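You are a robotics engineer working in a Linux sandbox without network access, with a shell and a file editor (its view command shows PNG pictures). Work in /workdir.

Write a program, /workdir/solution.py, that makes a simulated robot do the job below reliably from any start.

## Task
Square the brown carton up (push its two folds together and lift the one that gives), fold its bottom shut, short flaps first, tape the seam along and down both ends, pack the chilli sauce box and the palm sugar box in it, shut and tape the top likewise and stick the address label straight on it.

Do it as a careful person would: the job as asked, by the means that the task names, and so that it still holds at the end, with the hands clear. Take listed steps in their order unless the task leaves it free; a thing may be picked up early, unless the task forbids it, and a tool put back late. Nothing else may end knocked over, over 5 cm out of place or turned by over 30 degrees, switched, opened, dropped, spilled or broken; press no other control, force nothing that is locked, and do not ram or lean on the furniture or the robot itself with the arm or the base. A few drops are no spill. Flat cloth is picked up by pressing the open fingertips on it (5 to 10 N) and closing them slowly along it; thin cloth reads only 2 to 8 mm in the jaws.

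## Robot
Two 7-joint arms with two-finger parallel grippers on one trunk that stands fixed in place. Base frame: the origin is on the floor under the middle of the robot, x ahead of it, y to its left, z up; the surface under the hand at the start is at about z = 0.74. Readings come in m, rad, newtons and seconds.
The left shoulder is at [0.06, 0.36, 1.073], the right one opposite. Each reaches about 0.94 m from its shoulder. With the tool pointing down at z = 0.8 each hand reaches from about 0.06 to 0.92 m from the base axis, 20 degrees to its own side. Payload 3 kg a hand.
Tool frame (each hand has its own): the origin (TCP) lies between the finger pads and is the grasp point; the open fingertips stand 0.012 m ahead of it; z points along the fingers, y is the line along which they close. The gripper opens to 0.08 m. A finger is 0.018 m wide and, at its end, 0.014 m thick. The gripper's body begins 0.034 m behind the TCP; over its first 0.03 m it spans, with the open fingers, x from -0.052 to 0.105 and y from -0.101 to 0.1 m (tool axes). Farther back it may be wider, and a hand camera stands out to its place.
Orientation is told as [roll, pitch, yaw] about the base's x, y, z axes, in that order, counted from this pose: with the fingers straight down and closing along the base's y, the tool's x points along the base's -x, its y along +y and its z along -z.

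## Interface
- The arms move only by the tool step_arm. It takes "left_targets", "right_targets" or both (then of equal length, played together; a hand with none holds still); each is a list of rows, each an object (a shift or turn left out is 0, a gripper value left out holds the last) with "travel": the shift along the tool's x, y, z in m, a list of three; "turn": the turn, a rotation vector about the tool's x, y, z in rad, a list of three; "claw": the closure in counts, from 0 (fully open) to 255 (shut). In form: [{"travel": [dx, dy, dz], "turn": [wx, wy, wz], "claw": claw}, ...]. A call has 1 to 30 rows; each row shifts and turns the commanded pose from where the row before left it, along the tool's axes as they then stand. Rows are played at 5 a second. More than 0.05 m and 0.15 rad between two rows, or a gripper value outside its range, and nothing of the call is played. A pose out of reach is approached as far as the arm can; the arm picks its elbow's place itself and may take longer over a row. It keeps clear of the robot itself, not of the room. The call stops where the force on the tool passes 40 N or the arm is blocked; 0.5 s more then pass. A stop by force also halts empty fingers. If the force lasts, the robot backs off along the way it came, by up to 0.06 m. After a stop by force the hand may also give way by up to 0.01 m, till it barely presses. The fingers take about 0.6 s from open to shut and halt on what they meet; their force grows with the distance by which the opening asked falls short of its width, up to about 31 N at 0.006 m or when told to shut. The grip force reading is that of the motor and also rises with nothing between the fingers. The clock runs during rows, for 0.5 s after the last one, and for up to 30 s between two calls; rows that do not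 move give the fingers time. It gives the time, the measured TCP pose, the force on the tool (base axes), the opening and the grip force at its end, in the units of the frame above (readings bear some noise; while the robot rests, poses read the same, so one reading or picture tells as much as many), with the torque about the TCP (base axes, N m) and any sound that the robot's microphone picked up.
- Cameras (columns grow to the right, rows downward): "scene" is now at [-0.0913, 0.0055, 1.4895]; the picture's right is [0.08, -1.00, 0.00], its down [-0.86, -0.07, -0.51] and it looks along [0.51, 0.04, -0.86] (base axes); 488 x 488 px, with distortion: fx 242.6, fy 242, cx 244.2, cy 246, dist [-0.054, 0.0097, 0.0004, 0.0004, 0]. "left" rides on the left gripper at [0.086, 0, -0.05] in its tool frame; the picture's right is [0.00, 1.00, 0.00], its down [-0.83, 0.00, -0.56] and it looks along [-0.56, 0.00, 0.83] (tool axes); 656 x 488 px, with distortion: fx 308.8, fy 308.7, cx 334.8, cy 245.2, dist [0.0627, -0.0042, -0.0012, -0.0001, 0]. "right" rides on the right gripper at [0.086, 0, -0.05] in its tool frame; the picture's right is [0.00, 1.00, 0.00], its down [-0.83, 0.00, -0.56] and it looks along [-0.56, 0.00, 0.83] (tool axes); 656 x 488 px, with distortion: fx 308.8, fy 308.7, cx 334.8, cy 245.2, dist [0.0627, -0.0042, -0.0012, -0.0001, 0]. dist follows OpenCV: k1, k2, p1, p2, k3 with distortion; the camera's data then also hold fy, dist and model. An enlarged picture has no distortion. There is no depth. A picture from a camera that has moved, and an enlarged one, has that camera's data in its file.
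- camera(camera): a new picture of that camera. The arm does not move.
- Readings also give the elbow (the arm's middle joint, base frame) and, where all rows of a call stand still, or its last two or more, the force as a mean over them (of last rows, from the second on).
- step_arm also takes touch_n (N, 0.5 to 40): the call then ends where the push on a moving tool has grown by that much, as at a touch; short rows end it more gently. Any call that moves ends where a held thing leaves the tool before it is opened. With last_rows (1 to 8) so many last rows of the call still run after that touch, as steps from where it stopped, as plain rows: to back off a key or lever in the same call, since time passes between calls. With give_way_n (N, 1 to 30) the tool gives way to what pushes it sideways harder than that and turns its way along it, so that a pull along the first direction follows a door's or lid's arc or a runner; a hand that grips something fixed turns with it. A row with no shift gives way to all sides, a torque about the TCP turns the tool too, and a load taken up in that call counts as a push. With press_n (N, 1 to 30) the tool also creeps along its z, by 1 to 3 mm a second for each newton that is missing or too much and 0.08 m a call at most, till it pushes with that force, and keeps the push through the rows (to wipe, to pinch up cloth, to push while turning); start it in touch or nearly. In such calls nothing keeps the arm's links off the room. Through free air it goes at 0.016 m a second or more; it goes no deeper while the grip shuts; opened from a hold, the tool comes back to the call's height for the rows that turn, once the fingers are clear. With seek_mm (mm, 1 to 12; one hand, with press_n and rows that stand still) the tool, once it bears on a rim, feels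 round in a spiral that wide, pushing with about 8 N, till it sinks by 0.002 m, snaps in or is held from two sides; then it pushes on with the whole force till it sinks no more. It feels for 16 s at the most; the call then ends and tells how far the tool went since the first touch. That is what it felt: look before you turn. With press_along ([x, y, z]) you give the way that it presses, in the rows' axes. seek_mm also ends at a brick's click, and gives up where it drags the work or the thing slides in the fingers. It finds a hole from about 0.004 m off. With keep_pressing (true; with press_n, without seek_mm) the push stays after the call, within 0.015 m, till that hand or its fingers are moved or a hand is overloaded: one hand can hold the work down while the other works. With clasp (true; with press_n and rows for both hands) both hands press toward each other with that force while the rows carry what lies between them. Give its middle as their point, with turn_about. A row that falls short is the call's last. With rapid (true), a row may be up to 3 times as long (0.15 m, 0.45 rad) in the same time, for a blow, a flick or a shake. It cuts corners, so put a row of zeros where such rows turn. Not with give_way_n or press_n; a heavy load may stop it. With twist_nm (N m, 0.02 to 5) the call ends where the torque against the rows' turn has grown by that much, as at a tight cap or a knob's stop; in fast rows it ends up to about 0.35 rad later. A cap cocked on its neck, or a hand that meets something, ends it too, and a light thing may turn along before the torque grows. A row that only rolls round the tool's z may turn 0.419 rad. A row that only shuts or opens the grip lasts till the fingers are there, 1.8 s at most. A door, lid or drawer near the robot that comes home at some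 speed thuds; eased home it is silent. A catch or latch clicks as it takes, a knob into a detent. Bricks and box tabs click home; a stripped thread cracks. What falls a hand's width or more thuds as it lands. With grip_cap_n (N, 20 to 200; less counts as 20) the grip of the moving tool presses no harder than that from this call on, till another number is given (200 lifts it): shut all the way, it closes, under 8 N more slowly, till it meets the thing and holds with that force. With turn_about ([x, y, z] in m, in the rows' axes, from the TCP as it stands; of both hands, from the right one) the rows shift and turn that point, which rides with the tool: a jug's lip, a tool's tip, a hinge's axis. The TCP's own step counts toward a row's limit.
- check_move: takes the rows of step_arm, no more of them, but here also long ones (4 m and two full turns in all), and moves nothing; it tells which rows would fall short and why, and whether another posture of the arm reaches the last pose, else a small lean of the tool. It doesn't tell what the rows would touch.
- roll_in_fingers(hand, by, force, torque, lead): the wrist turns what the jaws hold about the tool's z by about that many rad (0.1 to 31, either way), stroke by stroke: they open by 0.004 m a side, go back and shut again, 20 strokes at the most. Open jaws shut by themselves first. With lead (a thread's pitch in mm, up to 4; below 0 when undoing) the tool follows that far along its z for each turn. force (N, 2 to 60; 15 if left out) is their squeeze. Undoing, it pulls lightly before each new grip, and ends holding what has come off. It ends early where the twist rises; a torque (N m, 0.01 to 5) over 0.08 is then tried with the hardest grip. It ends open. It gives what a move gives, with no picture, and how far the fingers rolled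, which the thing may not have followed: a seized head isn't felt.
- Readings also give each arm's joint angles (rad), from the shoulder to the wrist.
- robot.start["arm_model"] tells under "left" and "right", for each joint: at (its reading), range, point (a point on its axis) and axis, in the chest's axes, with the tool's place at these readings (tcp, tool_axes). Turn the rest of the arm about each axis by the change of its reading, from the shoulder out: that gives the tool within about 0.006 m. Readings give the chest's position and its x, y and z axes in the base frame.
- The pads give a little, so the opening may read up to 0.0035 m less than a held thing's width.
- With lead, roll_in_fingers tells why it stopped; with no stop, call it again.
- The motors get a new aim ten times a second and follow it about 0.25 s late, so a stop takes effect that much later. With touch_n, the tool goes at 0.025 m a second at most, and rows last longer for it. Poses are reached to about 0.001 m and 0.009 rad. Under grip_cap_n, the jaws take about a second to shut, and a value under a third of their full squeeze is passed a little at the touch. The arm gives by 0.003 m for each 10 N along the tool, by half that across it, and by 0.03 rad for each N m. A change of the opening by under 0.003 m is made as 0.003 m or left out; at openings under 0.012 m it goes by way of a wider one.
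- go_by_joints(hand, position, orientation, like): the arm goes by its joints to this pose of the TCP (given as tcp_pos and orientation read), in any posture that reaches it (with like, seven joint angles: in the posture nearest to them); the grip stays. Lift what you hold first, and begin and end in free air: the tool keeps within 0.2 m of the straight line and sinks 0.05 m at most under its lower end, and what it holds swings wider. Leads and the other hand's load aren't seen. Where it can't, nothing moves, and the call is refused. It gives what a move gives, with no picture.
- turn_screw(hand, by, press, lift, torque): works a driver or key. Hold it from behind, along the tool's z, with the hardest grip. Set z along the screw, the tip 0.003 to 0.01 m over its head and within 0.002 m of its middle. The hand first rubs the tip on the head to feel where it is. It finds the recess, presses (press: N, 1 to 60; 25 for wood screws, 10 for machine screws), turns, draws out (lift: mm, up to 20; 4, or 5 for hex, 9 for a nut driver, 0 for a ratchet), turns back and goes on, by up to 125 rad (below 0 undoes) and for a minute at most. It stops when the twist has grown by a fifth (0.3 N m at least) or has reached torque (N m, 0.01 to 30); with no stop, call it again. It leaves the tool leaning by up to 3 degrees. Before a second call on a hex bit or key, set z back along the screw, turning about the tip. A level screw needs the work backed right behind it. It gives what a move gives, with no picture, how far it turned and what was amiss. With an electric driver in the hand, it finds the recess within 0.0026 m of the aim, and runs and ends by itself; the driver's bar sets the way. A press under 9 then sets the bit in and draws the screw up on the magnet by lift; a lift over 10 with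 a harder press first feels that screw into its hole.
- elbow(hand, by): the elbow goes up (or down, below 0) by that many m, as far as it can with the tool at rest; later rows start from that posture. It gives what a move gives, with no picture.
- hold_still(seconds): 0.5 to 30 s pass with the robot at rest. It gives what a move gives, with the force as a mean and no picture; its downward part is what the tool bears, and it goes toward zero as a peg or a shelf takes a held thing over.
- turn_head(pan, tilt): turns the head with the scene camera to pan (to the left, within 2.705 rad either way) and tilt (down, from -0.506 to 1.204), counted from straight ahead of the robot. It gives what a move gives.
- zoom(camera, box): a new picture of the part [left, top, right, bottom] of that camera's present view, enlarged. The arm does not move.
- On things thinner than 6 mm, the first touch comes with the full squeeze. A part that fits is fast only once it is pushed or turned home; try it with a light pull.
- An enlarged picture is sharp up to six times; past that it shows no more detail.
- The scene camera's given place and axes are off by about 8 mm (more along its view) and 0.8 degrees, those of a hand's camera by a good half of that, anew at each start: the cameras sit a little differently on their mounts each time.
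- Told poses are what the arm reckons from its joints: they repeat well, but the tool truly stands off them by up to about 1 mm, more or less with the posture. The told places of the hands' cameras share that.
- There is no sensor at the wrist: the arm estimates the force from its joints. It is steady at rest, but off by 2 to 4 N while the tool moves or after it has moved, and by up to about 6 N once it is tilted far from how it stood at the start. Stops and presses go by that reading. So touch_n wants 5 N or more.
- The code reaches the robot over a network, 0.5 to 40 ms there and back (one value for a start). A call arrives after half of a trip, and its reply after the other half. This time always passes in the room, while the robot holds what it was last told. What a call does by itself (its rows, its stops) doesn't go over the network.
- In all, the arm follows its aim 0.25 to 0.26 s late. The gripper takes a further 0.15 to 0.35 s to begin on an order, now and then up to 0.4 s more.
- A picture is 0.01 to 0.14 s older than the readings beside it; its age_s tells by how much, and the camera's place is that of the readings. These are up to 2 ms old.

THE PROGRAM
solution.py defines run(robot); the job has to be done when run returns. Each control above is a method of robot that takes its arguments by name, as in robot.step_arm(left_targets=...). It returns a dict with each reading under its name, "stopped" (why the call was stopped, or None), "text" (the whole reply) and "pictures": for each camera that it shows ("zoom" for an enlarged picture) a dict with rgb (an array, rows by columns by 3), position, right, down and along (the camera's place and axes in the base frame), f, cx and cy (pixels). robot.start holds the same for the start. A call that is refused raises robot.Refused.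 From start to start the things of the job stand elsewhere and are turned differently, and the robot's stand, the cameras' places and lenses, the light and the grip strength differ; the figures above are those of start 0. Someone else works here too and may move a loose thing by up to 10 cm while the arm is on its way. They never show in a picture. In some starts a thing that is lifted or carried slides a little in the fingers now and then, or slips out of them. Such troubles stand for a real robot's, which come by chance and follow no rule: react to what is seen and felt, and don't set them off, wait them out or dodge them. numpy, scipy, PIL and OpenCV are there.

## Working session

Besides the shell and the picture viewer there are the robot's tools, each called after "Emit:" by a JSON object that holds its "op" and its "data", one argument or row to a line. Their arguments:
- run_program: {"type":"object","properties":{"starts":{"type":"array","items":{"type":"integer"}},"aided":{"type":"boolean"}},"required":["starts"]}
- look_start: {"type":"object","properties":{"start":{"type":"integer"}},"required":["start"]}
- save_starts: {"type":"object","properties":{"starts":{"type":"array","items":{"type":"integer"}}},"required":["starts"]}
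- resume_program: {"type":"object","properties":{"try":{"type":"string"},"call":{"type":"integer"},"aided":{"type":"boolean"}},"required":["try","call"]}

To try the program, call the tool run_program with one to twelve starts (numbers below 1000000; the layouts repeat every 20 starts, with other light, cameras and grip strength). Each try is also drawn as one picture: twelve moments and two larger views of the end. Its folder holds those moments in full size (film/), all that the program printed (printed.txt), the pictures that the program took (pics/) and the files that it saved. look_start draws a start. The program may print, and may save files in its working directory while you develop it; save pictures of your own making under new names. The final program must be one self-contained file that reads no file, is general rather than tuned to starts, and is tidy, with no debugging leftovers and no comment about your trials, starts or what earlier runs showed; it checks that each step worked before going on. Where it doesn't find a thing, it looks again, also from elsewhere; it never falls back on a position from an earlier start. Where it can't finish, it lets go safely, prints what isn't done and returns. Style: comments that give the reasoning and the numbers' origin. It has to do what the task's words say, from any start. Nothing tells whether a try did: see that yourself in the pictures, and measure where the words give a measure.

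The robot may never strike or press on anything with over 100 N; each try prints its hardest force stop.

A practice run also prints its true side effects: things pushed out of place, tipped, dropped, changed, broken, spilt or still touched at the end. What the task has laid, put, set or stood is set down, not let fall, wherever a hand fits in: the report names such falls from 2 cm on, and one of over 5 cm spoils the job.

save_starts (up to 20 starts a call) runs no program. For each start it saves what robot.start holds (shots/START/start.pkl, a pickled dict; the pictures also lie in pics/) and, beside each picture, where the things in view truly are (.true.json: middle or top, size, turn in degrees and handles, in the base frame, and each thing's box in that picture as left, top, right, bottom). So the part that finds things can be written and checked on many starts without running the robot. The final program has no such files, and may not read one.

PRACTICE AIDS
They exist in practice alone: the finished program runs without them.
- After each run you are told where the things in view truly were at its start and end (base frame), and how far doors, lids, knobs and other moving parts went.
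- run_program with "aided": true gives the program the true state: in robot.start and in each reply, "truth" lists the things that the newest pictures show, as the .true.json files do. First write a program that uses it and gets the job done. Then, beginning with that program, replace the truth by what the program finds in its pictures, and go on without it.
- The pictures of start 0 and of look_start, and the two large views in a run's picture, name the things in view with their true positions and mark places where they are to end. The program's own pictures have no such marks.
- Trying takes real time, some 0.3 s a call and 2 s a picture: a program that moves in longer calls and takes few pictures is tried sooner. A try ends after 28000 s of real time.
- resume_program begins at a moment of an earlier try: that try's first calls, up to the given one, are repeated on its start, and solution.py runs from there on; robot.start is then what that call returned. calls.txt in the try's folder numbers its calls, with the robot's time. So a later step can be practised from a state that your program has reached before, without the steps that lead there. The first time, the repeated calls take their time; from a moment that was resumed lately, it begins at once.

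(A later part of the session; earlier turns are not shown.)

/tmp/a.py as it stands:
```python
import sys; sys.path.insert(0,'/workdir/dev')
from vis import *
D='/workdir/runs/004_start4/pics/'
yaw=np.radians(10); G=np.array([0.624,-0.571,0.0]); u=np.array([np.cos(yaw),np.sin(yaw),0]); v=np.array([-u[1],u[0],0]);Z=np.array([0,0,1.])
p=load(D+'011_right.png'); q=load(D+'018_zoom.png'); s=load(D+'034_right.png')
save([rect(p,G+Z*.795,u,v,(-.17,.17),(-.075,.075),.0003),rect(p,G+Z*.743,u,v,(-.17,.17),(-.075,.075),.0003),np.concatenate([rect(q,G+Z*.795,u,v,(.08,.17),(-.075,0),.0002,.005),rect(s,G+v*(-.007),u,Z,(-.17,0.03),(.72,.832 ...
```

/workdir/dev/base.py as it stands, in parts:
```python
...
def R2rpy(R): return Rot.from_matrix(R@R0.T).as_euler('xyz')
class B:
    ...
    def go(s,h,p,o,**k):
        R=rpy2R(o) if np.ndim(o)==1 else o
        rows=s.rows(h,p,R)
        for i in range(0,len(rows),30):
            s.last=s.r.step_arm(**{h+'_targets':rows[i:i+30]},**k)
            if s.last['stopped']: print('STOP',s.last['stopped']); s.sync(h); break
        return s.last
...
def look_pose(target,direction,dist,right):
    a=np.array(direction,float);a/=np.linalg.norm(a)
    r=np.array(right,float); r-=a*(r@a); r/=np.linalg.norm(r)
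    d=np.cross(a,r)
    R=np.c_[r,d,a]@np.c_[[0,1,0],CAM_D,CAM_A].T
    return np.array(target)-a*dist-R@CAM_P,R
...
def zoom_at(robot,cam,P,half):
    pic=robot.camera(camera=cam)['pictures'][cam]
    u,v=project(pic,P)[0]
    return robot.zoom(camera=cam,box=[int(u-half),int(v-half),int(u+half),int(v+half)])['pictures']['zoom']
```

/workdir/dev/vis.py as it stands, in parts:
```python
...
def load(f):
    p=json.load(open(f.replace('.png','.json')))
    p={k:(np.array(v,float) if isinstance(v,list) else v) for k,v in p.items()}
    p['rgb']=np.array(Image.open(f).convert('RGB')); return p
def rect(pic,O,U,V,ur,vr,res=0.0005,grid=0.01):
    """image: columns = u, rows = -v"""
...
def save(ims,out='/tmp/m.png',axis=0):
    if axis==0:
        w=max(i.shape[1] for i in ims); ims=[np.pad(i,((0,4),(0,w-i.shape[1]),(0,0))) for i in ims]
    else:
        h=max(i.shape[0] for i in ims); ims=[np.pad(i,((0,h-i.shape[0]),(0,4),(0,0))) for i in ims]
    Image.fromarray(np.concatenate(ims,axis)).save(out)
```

View /tmp/m.png

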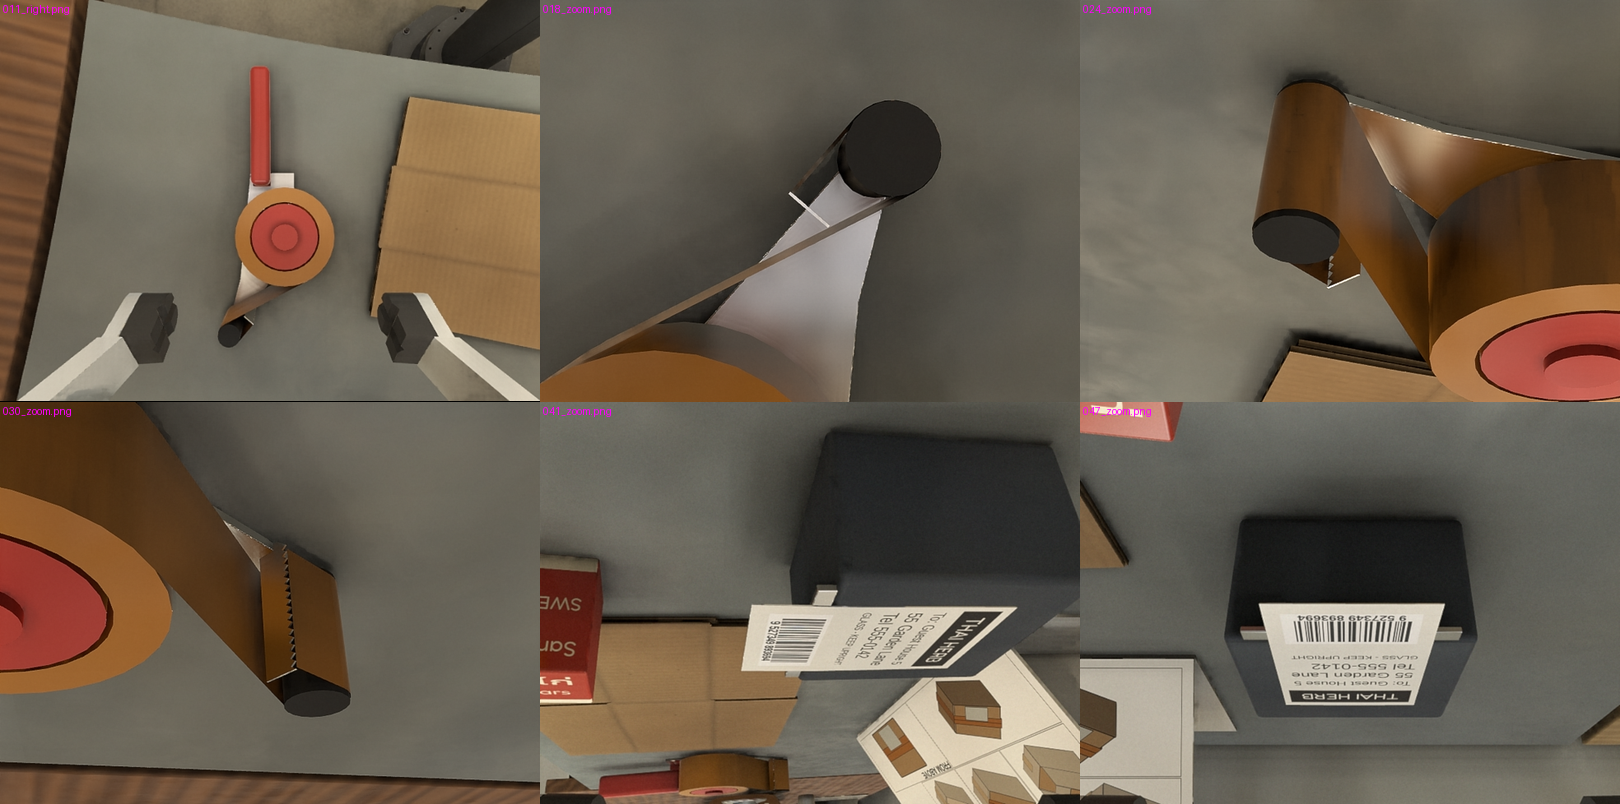

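```bash
cd /workdir; rm -f /tmp/m.png; sed -i 's/(.72,.8325),.0003)/(.72,.8325),.0003)[:375]/; s/rect(p,G+Z\*.743,u,v,(-.17,.17),(-.075,.075),.0003),//' /tmp/a.py; python3 /tmp/a.py
```

```text
(no output)
```

View /tmp/m.png

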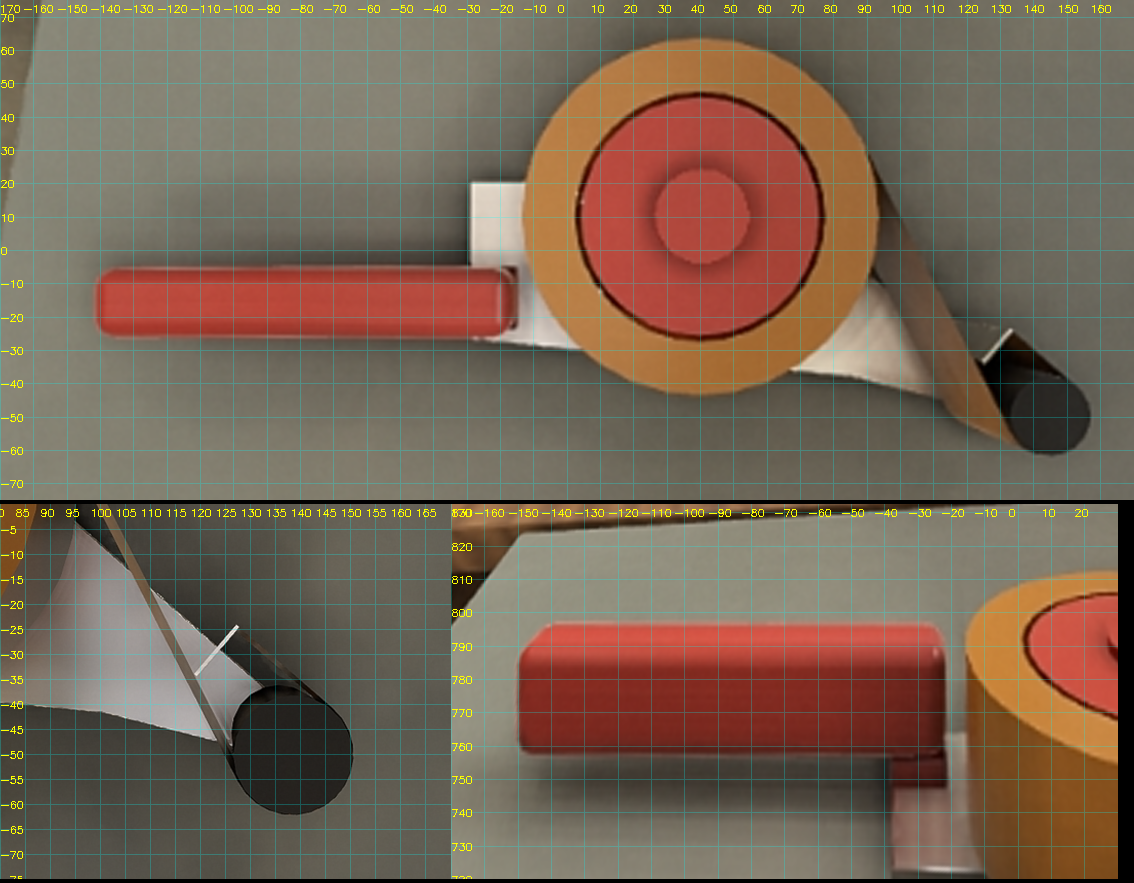

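```bash
cd /workdir; rm -f /tmp/m.png; cat > /tmp/m.py <<'E'
def run(robot):
    b=B(robot)
    b.go('right',[0.5,-0.35,1.1],[0,0,0])
    T=np.array([0.5,0.15,1.0])
    b.go('left',T,[0,0,0])
    p,R=look_pose(T+[0,0,0.06],[0,1,0],0.4,[-1,0,0])
    r=b.go('right',p,R); print(r['right_tcp_pos'],r['right_orientation'],p,R2rpy(R))
    for k,(yaw,cl) in enumerate([(0,0),(np.pi/2,0),(np.pi/2,255),(-np.pi/2,255)]):
        r=b.go('left',T,[0,0,yaw]); r=robot.step_arm(left_targets=[{'claw':cl}]); print(r['left_tcp_pos'],r['left_orientation'],r['left_width'],r['t'])
        zoom_at(robot,'right',T+[0,0,0.1],130)
        if k in(0,2): zoom_at(robot,'right',T+[0,0,0.02],45)
E
cat dev/base.py /tmp/m.py > solution.py
```

```text
(no output)
```

Emit:
{"op": "run_program", "data": {
  "starts": [4]
}}

```text
start 4: the program ran to its end; ended at 19 s after 23 calls; force stops 0; side effects: none; picture: runs/005_start4/film.png
truly, at the start (base frame, m): brown carton middle [0.605, -0.145, 0.742], turned -90.0 degrees; chilli sauce box middle [0.504, 0.037, 0.775], turned -7.0 degrees; brown carton inside top [0.56, -0.145, 0.828], turned -90.0 degrees; palm sugar box middle [0.49, 0.192, 0.765], turned -154.0 degrees; address label middle [0.725, 0.105, 0.815], turned -90.0 degrees; brown carton back bottom flap middle [0.511, -0.315, 0.752], turned to 0.0 degrees (shut 90.0, open 0.0); brown carton back wall middle [0.605, -0.315, 0.752], turned to 178.0 degrees (shut 90.0, open 0.0); brown carton front bottom flap middle [0.511, -0.145, 0.742], turned to 0.0 degrees (shut 90.0, open 0.0); brown carton left bottom flap middle [0.515, -0.11, 0.749], turned to 0.0 degrees (shut 90.0, open 0.0); brown carton left wall middle [0.605, -0.11, 0.749], turned to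 2.0 degrees (shut 90.0, open 0.0); brown carton back top flap middle [0.699, -0.315, 0.752], turned to 0.0 degrees (shut 90.0, open 0.0); brown carton front top flap middle [0.699, -0.145, 0.742], turned to 0.0 degrees (shut 90.0, open 0.0); brown carton left top flap middle [0.695, -0.11, 0.749], turned to 0.0 degrees (shut 90.0, open 0.0); label feeder middle [0.751, 0.105, 0.777], turned -90.0 degrees; red tape gun middle [0.624, -0.571, 0.769], turned 10.0 degrees
truly, at the end (base frame, m): brown carton middle [0.605, -0.145, 0.742], turned -90.0 degrees; chilli sauce box middle [0.504, 0.037, 0.775], turned -7.0 degrees; brown carton inside top [0.56, -0.145, 0.828], turned -90.0 degrees; palm sugar box middle [0.49, 0.192, 0.765], turned -154.0 degrees; address label middle [0.725, 0.105, 0.815], turned -90.0 degrees; label feeder middle [0.751, 0.105, 0.777], turned -90.0 degrees; brown carton left bottom flap middle [0.515, -0.11, 0.749], turned to 0.0 degrees (shut 90.0, open 0.0); brown carton front bottom flap middle [0.511, -0.145, 0.742], turned to 0.0 degrees (shut 90.0, open 0.0); brown carton left wall middle [0.605, -0.11, 0.749], turned to 2.0 degrees (shut 90.0, open 0.0); brown carton back bottom flap middle [0.511, -0.315, 0.752], turned to 0.0 degrees (shut 90.0, open 0.0); brown carton back wall middle [0.605, -0.315, 0.752], turned to 178.0 degrees (shut 90.0, open 0.0); brown carton left top flap middle [0.695, -0.11, 0.749], turned to 0.0 degrees (shut 90.0, open 0.0); brown carton front top flap middle [0.699, -0.145, 0.742], turned to 0.0 degrees (shut 90.0, open 0.0); brown carton back top flap middle [0.699, -0.315, 0.752], turned to 0.0 degrees (shut 90.0, open 0.0)
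truly, parts that move: brown carton back bottom flap turns from 90 (shut) to 0 (open) degrees: 0 at the start, 0 to 0 on the way, 0 at the end; brown carton back wall turns from 90 (shut) to 0 (open) degrees: 178 at the start, 178 to 178 on the way, 178 at the end; brown carton front bottom flap turns from 90 (shut) to 0 (open) degrees: 0 at the start, 0 to 0 on the way, 0 at the end; brown carton left bottom flap turns from 90 (shut) to 0 (open) degrees: 0 at the start, 0 to 0 on the way, 0 at the end; brown carton left wall turns from 90 (shut) to 0 (open) degrees: 2 at the start, 2 to 2 on the way, 2 at the end; brown carton back top flap turns from 90 (shut) to 0 (open) degrees: 0 at the start, 0 to 0 on the way, 0 at the end; brown carton front top flap turns from 90 (shut) to 0 (open) degrees: 0 at the start, 0 to 0 on the way, 0 at the end; brown carton left top flap turns from 90 (shut) to 0 (open) degrees: 0 at the start, 0 to 0 on the way, 0 at the end
[0.4999, -0.1596, 1.1043] [-0.01, -0.977, 1.581] [ 0.5        -0.16045187  1.10332588] [ 0.         -0.97725361  1.57079633]
[0.5, 0.1506, 1.0001] [0.0, 0.0, -0.004] 0.08 6.8
[0.4997, 0.1502, 1.0] [0.0, -0.004, 1.574] 0.08 10.5
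[0.4997, 0.1502, 1.0] [0.0, -0.005, 1.574] 0.0 12.8
[0.4998, 0.1504, 1.0] [-0.003, 0.002, -1.569] 0.0 18.8
```

```bash
cd /workdir; cat > /tmp/a.py <<'E'
import sys,glob; sys.path.insert(0,'/workdir/dev')
from vis import *
F=sorted(glob.glob('/workdir/runs/005_start4/pics/*zoom.png'))
T=np.array([.5,.15,1.0]);X=[1,0,0];Z=[0,0,1]
big=[rect(load(F[i]),T,X,Z,(-.15,.15),(-.03,.27),.0006,.02) for i in (0,2,3)]
small=[rect(load(F[i]),T,X,Z,(-.05,.05),(-.02,.06),.0002,.005) for i in (1,4)]
save([np.concatenate(big,1),np.concatenate(small,1)])
E
python3 /tmp/a.py
```

```text
(no output)
```

View /tmp/m.png

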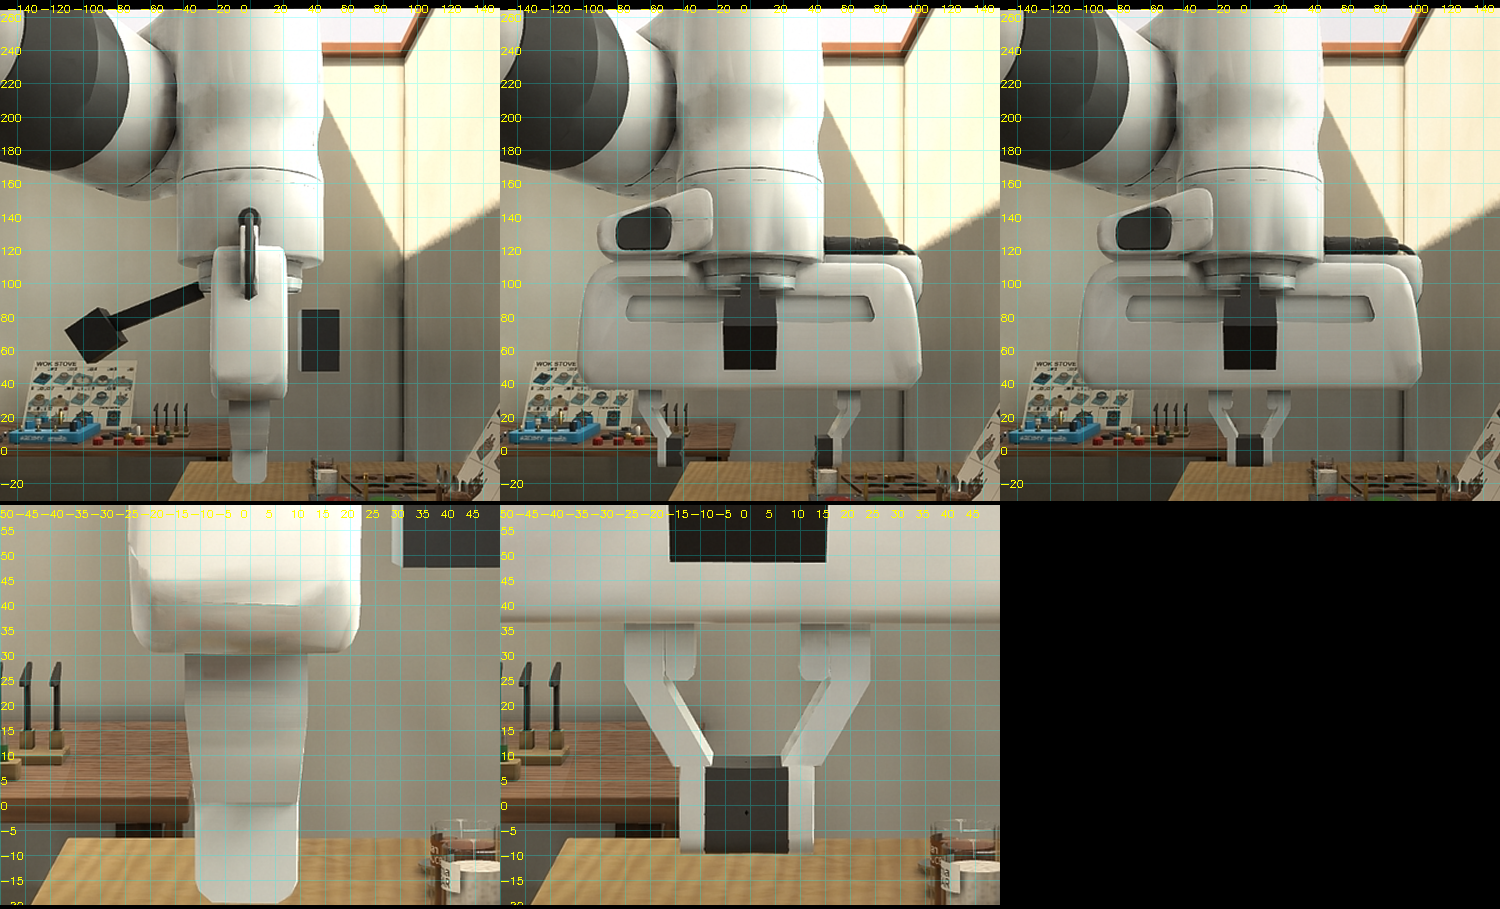

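```bash
cd /workdir; cat > dev/base.py <<'E'
import numpy as np, cv2
from scipy.spatial.transform import Rotation as Rot
R0=np.diag([-1.,1.,-1.])
X,Y,Z=np.eye(3)
rad=np.radians
def rpy2R(o): return Rot.from_euler('xyz',o).as_matrix()@R0
def R2rpy(R): return Rot.from_matrix(R@R0.T).as_euler('xyz')
def rot(axis,deg): return Rot.from_rotvec(np.array(axis,float)/np.linalg.norm(axis)*rad(deg)).as_matrix()
def unit(v): return np.array(v,float)/np.linalg.norm(v)
def tool(z,x):
    z=unit(z); x=unit(np.array(x,float)-z*(z@x)); return np.c_[x,np.cross(z,x),z]
def down(yaw): return rot(Z,yaw)@R0
class B:
    def __init__(s,robot):
        s.r=robot; s.last=robot.start; s.cmd={}
        for h in('left','right'): s.sync(h)
    def meas(s,h): return (np.array(s.last[h+'_tcp_pos']),rpy2R(s.last[h+'_orientation']))
    def sync(s,h): s.cmd[h]=s.meas(h)
    def force(s,h): return np.array(s.last[h+'_contact_force'])
    def move(s,left=None,right=None,v=0.04,w=0.14,**k):
        """left/right: list of (p,R[,claw]) of equal length"""
        ways={h:(x if isinstance(x,list) else [x]) for h,x in(('left',left),('right',right)) if x is not None}
        rows={h:[] for h in ways}; poses={h:[] for h in ways}; cur={h:s.cmd[h] for h in ways}
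        for i in range(len(next(iter(ways.values())))):
            n=1;seg={}
            for h in ways:
                p,R=ways[h][i][:2]; p=cur[h][0] if p is None else np.array(p,float); R=cur[h][1] if R is None else R
                d=p-cur[h][0]; rv=Rot.from_matrix(cur[h][1].T@R).as_rotvec(); seg[h]=(d,rv,p,R)
                n=max(n,int(np.ceil(max(np.linalg.norm(d)/v,np.linalg.norm(rv)/w)-1e-6)))
            for h,(d,rv,p,R) in seg.items():
                for j in range(n):
                    Ri=cur[h][1]@Rot.from_rotvec(rv*j/n).as_matrix()
                    row={'travel':(Ri.T@d/n).tolist(),'turn':(rv/n).tolist()}
                    if len(ways[h][i])>2 and j==0: row['claw']=int(ways[h][i][2])
                    rows[h].append(row); poses[h].append((cur[h][0]+d*(j+1)/n,Ri@Rot.from_rotvec(rv/n).as_matrix()))
                cur[h]=(p,R)
        N=len(next(iter(rows.values())))
        for i in range(0,N,30):
            s.last=s.r.step_arm(**{h+'_targets':rows[h][i:i+30] for h in ways},**k)
            for h in ways:
                s.cmd[h]=poses[h][min(i+30,N)-1]
                e=s.meas(h)[0]-s.cmd[h][0]; a=Rot.from_matrix(s.meas(h)[1].T@s.cmd[h][1]).magnitude()
                if np.linalg.norm(e)>0.005 or a>0.04:
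                    if not k: print('OFF',h,np.round(e,4),round(a,3))
                    s.sync(h)
            if s.last['stopped']:
                print('STOP',s.last['stopped'])
                for h in ways: s.sync(h)
                return False
        return True
    def go(s,h,p=None,R=None,claw=None,**k):
        return s.move(**{h:(p,R) if claw is None else (p,R,claw)},**k)
    def by(s,h,d,**k): return s.go(h,s.cmd[h][0]+d,**k)
    def grip(s,h,claw,**k):
        s.last=s.r.step_arm(**{h+'_targets':[{'claw':int(claw)}]},**k); return s.last[h+'_width']
    def show(s,tag='',hands=('left','right')):
        print(tag,'t%.0f'%s.last['t'],*[f"{h[0]}: {np.round(s.last[h+'_tcp_pos'],3)} F{s.last[h+'_contact_force']} w{s.last[h+'_width']}" for h in hands])
    def snap(s,P=None,half=70,cam='scene',name=None):
        if P is None: r=s.r.camera(camera=cam); pic=r['pictures'][cam]
        else:
            if cam=='scene' and getattr(s,'sc',None) is not None: base=s.sc
            else:
                base=s.r.camera(camera=cam)['pictures'][cam]
                if cam=='scene': s.sc=base
            u,v=project(base,P)[0]; H,W=base['rgb'].shape[:2]
            u=np.clip(u,half,W-half); v=np.clip(v,half,H-half)
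            r=s.r.zoom(camera=cam,box=[int(u-half),int(v-half),int(u+half),int(v+half)]); pic=r['pictures']['zoom']
        s.truth={t['name']:t for t in r.get('truth',[])}
        return pic
    def angles(s):
        return ' '.join('%s=%.0f'%(''.join(w[:2] for w in n.split()[2:]),t['now']) for n,t in sorted(s.truth.items()) if 'now' in t and 'carton' in n)
CAM_P=np.array([0.086,0,-0.05]); CAM_A=np.array([-0.56,0,0.83])/np.hypot(.56,.83); CAM_D=np.array([-0.83,0,-0.56])/np.hypot(.56,.83)
def look_pose(target,direction,dist,right):
    a=np.array(direction,float);a/=np.linalg.norm(a)
    r=np.array(right,float); r-=a*(r@a); r/=np.linalg.norm(r)
    d=np.cross(a,r)
    R=np.c_[r,d,a]@np.c_[[0,1,0],CAM_D,CAM_A].T
    return np.array(target)-a*dist-R@CAM_P,R
def project(pic,P):
    d=np.atleast_2d(P)-pic['position']
    x,y,z=d@pic['right'],d@pic['down'],d@pic['along']
    x=x/z;y=y/z
    k=pic['dist'] if 'dist' in pic else [0]*5
    r2=x*x+y*y; f=1+k[0]*r2+k[1]*r2*r2+k[4]*r2**3
    xd=x*f+2*k[2]*x*y+k[3]*(r2+2*x*x); yd=y*f+k[2]*(r2+2*y*y)+2*k[3]*x*y
    return np.c_[pic['f']*xd+pic['cx'],pic.get('fy',pic['f'])*yd+pic['cy']]
E
python3 - <<'E'
import json
for s in (3,9,5):
    for t in json.load(open(f'/workdir/shots/{s}/pics/000_scene.true.json'))['things']:
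        if s==3 and 'pivot' in t: print(t['name'],t['centre'],t['pivot'],t['axis'],t.get('handles'))
E
cat > /tmp/m.py <<'E'
def run(robot):
    b=B(robot)
    robot.turn_head(pan=-0.2,tilt=0.8)
    C=np.array([0.605,-0.145,0.74])   # start 3
    Lf=C+0.12*Y; H=C-0.12*Y; Rf=H-0.17*Y
    RL=down(-90); RR=down(-90)   # both cameras on the +y side
    b.move((Lf+[0,0.02,0.2],RL,0),(Rf+[0,-0.03,0.2],RR,0))
    b.snap(C-0.08*Y,90)
    b.move((Lf+[0,0.013,0.03],RL),(Rf+[0,-0.02,0.03],RR))
    b.show()
    b.go('left',Lf+[0,0.013,0.0],v=0.003,touch_n=5); b.show('touch'); print(b.last['text'])
    b.go('right',Rf+[0,-0.02,0.0],v=0.003,touch_n=5); b.show('touch')
    b.by('left',Z*0.002); b.by('right',Z*0.003); b.show()
    for i in range(5):
        b.by('right',Y*0.004); b.show('push')
    b.snap(C-0.08*Y,90); print(b.angles())
    p=b.cmd['right'][0].copy()
    for th in (5,10,15,20,30,40):
        b.go('right',p+0.17*np.array([0,1-np.cos(rad(th)),np.sin(rad(th))-np.sin(rad(2))]),v=0.01); b.show(th)
        if th%10==0: b.snap(C-0.08*Y,90); print(b.angles())
    b.by('right',[0,-0.05,0]); b.show()
    b.snap(C-0.08*Y,90); print(b.angles())
E
cat dev/base.py /tmp/m.py > solution.py
```

```text
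brown carton back bottom flap [0.511, -0.315, 0.752] [0.554, -0.315, 0.752] [0.0, -1.0, 0.0] [[0.477, -0.354, 0.752]]
brown carton front bottom flap [0.511, -0.145, 0.742] [0.554, -0.145, 0.742] [0.0, 1.0, 0.0] [[0.476, -0.106, 0.742]]
brown carton left bottom flap [0.515, -0.11, 0.749] [0.558, -0.11, 0.749] [0.0, -1.0, 0.03] [[0.48, -0.137, 0.75]]
brown carton back wall [0.605, -0.315, 0.752] [0.605, -0.435, 0.75] [-1.0, 0.0, 0.0] None
brown carton left wall [0.605, -0.11, 0.749] [0.605, -0.195, 0.75] [-1.0, 0.0, 0.0] None
brown carton back top flap [0.699, -0.315, 0.752] [0.656, -0.315, 0.752] [0.0, 1.0, 0.0] [[0.734, -0.315, 0.752]]
brown carton left top flap [0.695, -0.11, 0.749] [0.652, -0.11, 0.749] [0.0, 1.0, -0.03] [[0.73, -0.11, 0.749]]
brown carton front top flap [0.699, -0.145, 0.742] [0.656, -0.145, 0.742] [0.0, -1.0, 0.0] [[0.734, -0.145, 0.742]]
```

Emit:
{"op": "run_program", "data": {
  "starts": [3],
  "aided": true
}}

```text
start 3: the program ran to its end; ended at 22 s after 27 calls; force stops 0; side effects: none; picture: runs/006_start3/film.png
truly, at the start (base frame, m): brown carton middle [0.605, -0.145, 0.742], turned -90.0 degrees; chilli sauce box middle [0.534, 0.062, 0.775], turned 26.0 degrees; brown carton inside top [0.56, -0.145, 0.828], turned -90.0 degrees; palm sugar box middle [0.547, 0.264, 0.765], turned -136.0 degrees; address label middle [0.725, 0.105, 0.815], turned -90.0 degrees; brown carton back bottom flap middle [0.511, -0.315, 0.752], turned to 0.0 degrees (shut 90.0, open 0.0); label feeder middle [0.751, 0.105, 0.777], turned -90.0 degrees; brown carton front bottom flap middle [0.511, -0.145, 0.742], turned to 0.0 degrees (shut 90.0, open 0.0); brown carton left bottom flap middle [0.515, -0.11, 0.749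], turned to 0.0 degrees (shut 90.0, open 0.0); brown carton back wall middle [0.605, -0.315, 0.752], turned to 178.0 degrees (shut 90.0, open 0.0); brown carton left wall middle [0.605, -0.11, 0.749], turned to 2.0 degrees (shut 90.0, open 0.0); brown carton back top flap middle [0.699, -0.315, 0.752], turned to 0.0 degrees (shut 90.0, open 0.0); brown carton left top flap middle [0.695, -0.11, 0.749], turned to 0.0 degrees (shut 90.0, open 0.0); brown carton front top flap middle [0.699, -0.145, 0.742], turned to 0.0 degrees (shut 90.0, open 0.0)
truly, at the end (base frame, m): brown carton middle [0.605, -0.136, 0.742], turned -90.0 degrees; chilli sauce box middle [0.534, 0.062, 0.775], turned 26.0 degrees; brown carton inside top [0.561, -0.136, 0.828], turned -90.0 degrees; palm sugar box middle [0.547, 0.264, 0.765], turned -136.0 degrees; address label middle [0.725, 0.105, 0.815], turned -90.0 degrees; brown carton left wall middle [0.605, -0.101, 0.749], turned to 2.0 degrees (shut 90.0, open 0.0); brown carton left bottom flap middle [0.515, -0.101, 0.749], turned to 0.0 degrees (shut 90.0, open 0.0); brown carton left top flap middle [0.695, -0.101, 0.749], turned to 0.0 degrees (shut 90.0, open 0.0); red tape gun middle [0.624, -0.571, 0.769], turned 10.0 degrees; brown carton front bottom flap middle [0.511, -0.136, 0.742], turned to 0.0 degrees (shut 90.0, open 0.0); brown carton front top flap middle [0.699, -0.136, 0.742], turned to 0.0 degrees (shut 90.0, open 0.0); brown carton back wall middle [0.605, -0.306, 0.752], turned to 178.0 degrees (shut 90.0, open 0.0); brown carton right bottom flap middle [0.516, -0.341, 0.745], turned to -0.0 degrees (shut 90.0, open 0.0); label feeder middle [0.751, 0.105, 0.777], turned -90.0 degrees; brown carton back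 bottom flap middle [0.512, -0.306, 0.752], turned to 0.0 degrees (shut 90.0, open 0.0); brown carton back top flap middle [0.699, -0.306, 0.752], turned to 0.0 degrees (shut 90.0, open 0.0)
truly, parts that move: brown carton back bottom flap turns from 90 (shut) to 0 (open) degrees: 0 at the start, 0 to 0 on the way, 0 at the end; brown carton front bottom flap turns from 90 (shut) to 0 (open) degrees: 0 at the start, 0 to 0 on the way, 0 at the end; brown carton left bottom flap turns from 90 (shut) to 0 (open) degrees: 0 at the start, 0 to 0 on the way, 0 at the end; brown carton back wall turns from 90 (shut) to 0 (open) degrees: 178 at the start, 178 to 178 on the way, 178 at the end; brown carton left wall turns from 90 (shut) to 0 (open) degrees: 2 at the start, 2 to 2 on the way, 2 at the end; brown carton back top flap turns from 90 (shut) to 0 (open) degrees: 0 at the start, 0 to 0 on the way, 0 at the end; brown carton left top flap turns from 90 (shut) to 0 (open) degrees: 0 at the start, 0 to 0 on the way, 0 at the end; brown carton front top flap turns from 90 (shut) to 0 (open) degrees: 0 at the start, 0 to 0 on the way, 0 at the end
 z of: [3.142, -3.491]
chest position: [0.0001, 0.0, 1.073]
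chest axes: [[1.0, 0.0, 0.0001], [0.0, 1.0, 0.0], [-0.0001, 0.0, 1.0]]
head pan, tilt: [-0.201, 0.798]
stopped in row 5 (left hand): the force on the tool changed by as much as was asked; the commanded pose now lies on the row's line, as far along as the tool got
STOP stopped in row 8 (right hand): the force on the tool changed by as much as was asked; the commanded pose now lies on the row's line, as far along as the tool got
touch t10 l: [ 0.605 -0.012  0.76 ] F[-0.6, 0.2, 0.1] w0.08 r: [ 0.604 -0.455  0.752] F[-0.6, -1.1, 0.1] w0.08
 t11 l: [ 0.605 -0.012  0.762] F[0.4, 0.5, -1.0] w0.08 r: [ 0.604 -0.455  0.755] F[0.0, -0.6, -1.1] w0.08
push t12 l: [ 0.605 -0.012  0.762] F[0.5, 0.5, -0.9] w0.08 r: [ 0.604 -0.452  0.756] F[-0.5, -1.2, -0.7] w0.08
push t12 l: [ 0.605 -0.012  0.762] F[0.5, 0.5, -1.0] w0.08 r: [ 0.604 -0.447  0.756] F[-0.4, -1.5, -0.5] w0.08
push t13 l: [ 0.605 -0.012  0.762] F[0.4, 0.5, -0.9] w0.08 r: [ 0.604 -0.443  0.755] F[-1.4, -1.9, -1.5] w0.08
push t14 l: [ 0.605 -0.012  0.762] F[0.5, 0.5, -0.9] w0.08 r: [ 0.605 -0.44   0.755] F[-1.5, -1.4, 0.7] w0.08
push t15 l: [ 0.605 -0.012  0.762] F[0.5, 0.4, -0.9] w0.08 r: [ 0.604 -0.435  0.756] F[-1.2, -1.1, -0.8] w0.08
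babofl=0 batofl=0 bawa=178 frbofl=0 frtofl=0 lebofl=0 letofl=0 lewa=2 ribofl=-0
5 t15 l: [ 0.605 -0.012  0.762] F[0.4, 0.4, -0.9] w0.08 r: [ 0.604 -0.435  0.764] F[-1.4, 0.2, -1.0] w0.08
10 t16 l: [ 0.605 -0.012  0.762] F[0.6, 0.4, -1.0] w0.08 r: [ 0.604 -0.432  0.779] F[0.7, -1.7, -0.9] w0.08
babofl=0 batofl=0 bawa=178 frbofl=0 frtofl=0 lebofl=0 letofl=0 lewa=2 ribofl=-0
15 t17 l: [ 0.605 -0.012  0.762] F[0.6, 0.4, -1.0] w0.08 r: [ 0.605 -0.429  0.794] F[-1.5, -1.2, -1.3] w0.08
20 t18 l: [ 0.605 -0.012  0.762] F[0.5, 0.4, -0.9] w0.08 r: [ 0.604 -0.426  0.808] F[-0.4, -0.2, -1.3] w0.08
babofl=0 batofl=0 bawa=178 frbofl=0 frtofl=0 lebofl=0 letofl=0 lewa=2 ribofl=-0
30 t19 l: [ 0.605 -0.012  0.762] F[0.5, 0.6, -0.6] w0.08 r: [ 0.605 -0.412  0.834] F[-0.7, -2.0, -0.7] w0.08
babofl=0 batofl=0 bawa=178 frbofl=0 frtofl=0 lebofl=0 letofl=0 lewa=2 ribofl=-0
40 t20 l: [ 0.605 -0.012  0.762] F[0.2, 0.6, -0.6] w0.08 r: [ 0.604 -0.396  0.858] F[-0.4, -1.0, -0.4] w0.08
babofl=0 batofl=0 bawa=178 frbofl=0 frtofl=0 lebofl=0 letofl=0 lewa=2 ribofl=-0
 t22 l: [ 0.605 -0.012  0.762] F[0.2, 0.0, -1.1] w0.08 r: [ 0.605 -0.446  0.858] F[-0.7, -0.5, -0.2] w0.08
babofl=0 batofl=0 bawa=178 frbofl=0 frtofl=0 lebofl=0 letofl=0 lewa=2 ribofl=-0
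```

```bash
cd /workdir; cat > /tmp/m.py <<'E'
def run(robot):
    b=B(robot)
    robot.turn_head(pan=-0.3,tilt=0.85)
    C=np.array([0.567,-0.235,0.74]); yaw=14   # start 17
    Q=rot(Z,yaw); x,y=Q[:,0],Q[:,1]
    Lf=C+0.12*y; H=C-0.12*y; Rf=H-0.17*y
    RL=down(yaw-90); RR=down(yaw-90)   # both cameras on the +y side
    b.move((Lf+0.02*y+0.2*Z,RL,0),(Rf-0.02*y+0.2*Z,RR,0))
    b.move((Lf+0.014*y+0.03*Z,RL),(Rf-0.02*y+0.03*Z,RR))
    b.move((Lf+0.014*y+0.014*Z,RL),(Rf-0.02*y+0.014*Z,RR),v=0.005)
    b.show()
    for i in range(4):
        b.by('right',y*0.004); b.show('push')
    b.snap(C-0.08*Y,90); print(b.angles())
    p=b.cmd['right'][0].copy()
    for th in (5,10,15,20,30,40):
        b.go('right',p+0.17*(y*(1-np.cos(rad(th)))+Z*(np.sin(rad(th))-np.sin(rad(2)))),v=0.01); b.show(th)
        if th%20==0: b.snap(C-0.08*Y,90); print(b.angles())
    b.by('right',-0.05*y); b.show()
    b.snap(C-0.08*Y,90); print(b.angles())
E
cat dev/base.py /tmp/m.py > solution.py
```

```text
(no output)
```

Emit:
{"op": "run_program", "data": {
  "starts": [17],
  "aided": true
}}

```text
start 17: the program ran to its end; ended at 18 s after 20 calls; force stops 0; side effects: none; picture: runs/007_start17/film.png
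truly, at the start (base frame, m): brown carton middle [0.567, -0.235, 0.742], turned -76.0 degrees; chilli sauce box middle [0.446, 0.065, 0.775], turned 100.0 degrees; brown carton inside top [0.524, -0.245, 0.828], turned -76.0 degrees; palm sugar box middle [0.64, 0.181, 0.765], turned 26.0 degrees; address label middle [0.64, 0.007, 0.815], turned -73.0 degrees; label feeder middle [0.665, 0.015, 0.777], turned -73.0 degrees; brown carton back bottom flap middle [0.516, -0.422, 0.752], turned to 0.0 degrees (shut 90.0, open 0.0); brown carton back wall middle [0.607, -0.4, 0.752], turned to 178.0 degrees (shut 90.0, open 0.0); brown carton front bottom flap middle [0.476, -0.257, 0.742], turned to 0.0 degrees (shut 90.0, open 0.0); brown carton back top flap middle [0.698, -0.378, 0.752], turned to 0.0 degrees (shut 90.0, open 0.0); brown carton left bottom flap middle [0.472, -0.222, 0.749], turned to 0.0 degrees (shut 90.0, open 0.0); brown carton left wall middle [0.559, -0.201, 0.749], turned to 2.0 degrees (shut 90.0, open 0.0); brown carton front top flap middle [0.658, -0.213, 0.742], turned to 0.0 degrees (shut 90.0, open 0.0); brown carton left top flap middle [0.646, -0.18, 0.749], turned to 0.0 degrees (shut 90.0, open 0.0); jar lid middle [0.615, 0.47, 0.755], turned -90.0 degrees; red tape gun middle [0.574, -0.645, 0.769], turned -8.0 degrees
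truly, at the end (base frame, m): brown carton middle [0.564, -0.23, 0.742], turned -76.0 degrees; chilli sauce box middle [0.446, 0.065, 0.775], turned 100.0 degrees; brown carton inside top [0.521, -0.241, 0.828], turned -76.0 degrees; palm sugar box middle [0.64, 0.181, 0.765], turned 26.0 degrees; address label middle [0.64, 0.007, 0.815], turned -73.0 degrees; brown carton left wall middle [0.556, -0.196, 0.749], turned to 2.0 degrees (shut 90.0, open 0.0); brown carton left top flap middle [0.643, -0.174, 0.749], turned to 0.0 degrees (shut 90.0, open 0.0); brown carton left bottom flap middle [0.469, -0.218, 0.749], turned to 0.0 degrees (shut 90.0, open 0.0); red tape gun middle [0.574, -0.645, 0.769], turned -8.0 degrees; brown carton front top flap middle [0.655, -0.207, 0.742], turned to 0.0 degrees (shut 90.0, open 0.0); brown carton front bottom flap middle [0.473, -0.253, 0.742], turned to 0.0 degrees (shut 90.0, open 0.0); brown carton back wall middle [0.606, -0.395, 0.752], turned to 178.0 degrees (shut 90.0, open 0.0); label feeder middle [0.665, 0.015, 0.777], turned -73.0 degrees; brown carton back top flap middle [0.697, -0.372, 0.752], turned to 0.0 degrees (shut 90.0, open 0.0); brown carton back bottom flap middle [0.515, -0.418, 0.752], turned to 0.0 degrees (shut 90.0, open 0.0); leaflet middle [0.889, -0.317, 0.873], turned -86.0 degrees
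truly, parts that move: brown carton back bottom flap turns from 90 (shut) to 0 (open) degrees: 0 at the start, 0 to 0 on the way, 0 at the end; brown carton back wall turns from 90 (shut) to 0 (open) degrees: 178 at the start, 178 to 178 on the way, 178 at the end; brown carton front bottom flap turns from 90 (shut) to 0 (open) degrees: 0 at the start, 0 to 0 on the way, 0 at the end; brown carton back top flap turns from 90 (shut) to 0 (open) degrees: 0 at the start, 0 to 0 on the way, 0 at the end; brown carton left bottom flap turns from 90 (shut) to 0 (open) degrees: 0 at the start, 0 to 0 on the way, 0 at the end; brown carton left wall turns from 90 (shut) to 0 (open) degrees: 2 at the start, 2 to 2 on the way, 2 at the end; brown carton front top flap turns from 90 (shut) to 0 (open) degrees: 0 at the start, 0 to 0 on the way, 0 at the end; brown carton left top flap turns from 90 (shut) to 0 (open) degrees: 0 at the start, 0 to 0 on the way, 0 at the end
 t8 l: [ 0.534 -0.104  0.754] F[-0.4, -0.3, 2.4] w0.0801 r: [ 0.642 -0.537  0.753] F[0.9, 0.6, 1.1] w0.0801
push t9 l: [ 0.534 -0.104  0.754] F[-0.5, -0.4, 2.3] w0.0801 r: [ 0.64  -0.532  0.753] F[3.3, 1.3, 1.2] w0.0801
push t10 l: [ 0.534 -0.104  0.754] F[-0.6, -0.2, 2.4] w0.0801 r: [ 0.639 -0.529  0.753] F[0.5, 1.3, 0.8] w0.0801
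push t10 l: [ 0.534 -0.104  0.754] F[-0.4, -0.3, 2.4] w0.0801 r: [ 0.639 -0.525  0.753] F[0.4, 0.0, -0.1] w0.0801
push t11 l: [ 0.534 -0.104  0.754] F[-0.5, -0.4, 2.3] w0.0801 r: [ 0.638 -0.521  0.753] F[2.2, 1.8, 0.3] w0.0801
babofl=0 batofl=0 bawa=178 frbofl=0 frtofl=0 lebofl=0 letofl=0 lewa=2
5 t12 l: [ 0.534 -0.104  0.754] F[-0.6, -0.4, 2.2] w0.0801 r: [ 0.637 -0.52   0.762] F[2.2, 1.2, 0.6] w0.0801
10 t13 l: [ 0.534 -0.104  0.754] F[-0.3, -0.3, 2.1] w0.0801 r: [ 0.637 -0.518  0.777] F[0.9, 0.9, -0.8] w0.0801
15 t14 l: [ 0.534 -0.104  0.754] F[-0.5, -0.4, 2.4] w0.0801 r: [ 0.636 -0.515  0.791] F[1.9, 0.8, -0.6] w0.0801
20 t14 l: [ 0.534 -0.104  0.754] F[-0.4, -0.3, 2.4] w0.0801 r: [ 0.635 -0.511  0.806] F[2.4, 1.4, -0.1] w0.0801
babofl=0 batofl=0 bawa=178 frbofl=0 frtofl=0 lebofl=0 letofl=0 lewa=2
30 t16 l: [ 0.534 -0.104  0.754] F[-0.3, 0.2, 2.0] w0.0801 r: [ 0.632 -0.499  0.832] F[4.0, 0.3, 1.1] w0.0801
40 t17 l: [ 0.534 -0.104  0.754] F[-0.6, 0.2, 2.1] w0.0801 r: [ 0.628 -0.482  0.857] F[2.0, 1.3, 1.9] w0.0801
babofl=0 batofl=0 bawa=178 frbofl=0 frtofl=0 lebofl=0 letofl=0 lewa=2
 t18 l: [ 0.534 -0.104  0.754] F[0.1, 0.1, 1.5] w0.0801 r: [ 0.64  -0.53   0.857] F[3.4, 1.2, 2.7] w0.0801
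babofl=0 batofl=0 bawa=178 frbofl=0 frtofl=0 lebofl=0 letofl=0 lewa=2
```

```bash
cd /workdir; python3 - <<'E'
s=open('/tmp/m.py').read()
s=s.replace("""    for i in range(4):
        b.by('right',y*0.004); b.show('push')
""","""    b.by('right',y*0.014)
    for i in range(10):
        b.by('right',y*0.002); b.show('push')
        if b.force('right')@y<-10: break
""")
open('/tmp/m.py','w').write(s)
E
cat dev/base.py /tmp/m.py > solution.py
```

```text
(no output)
```

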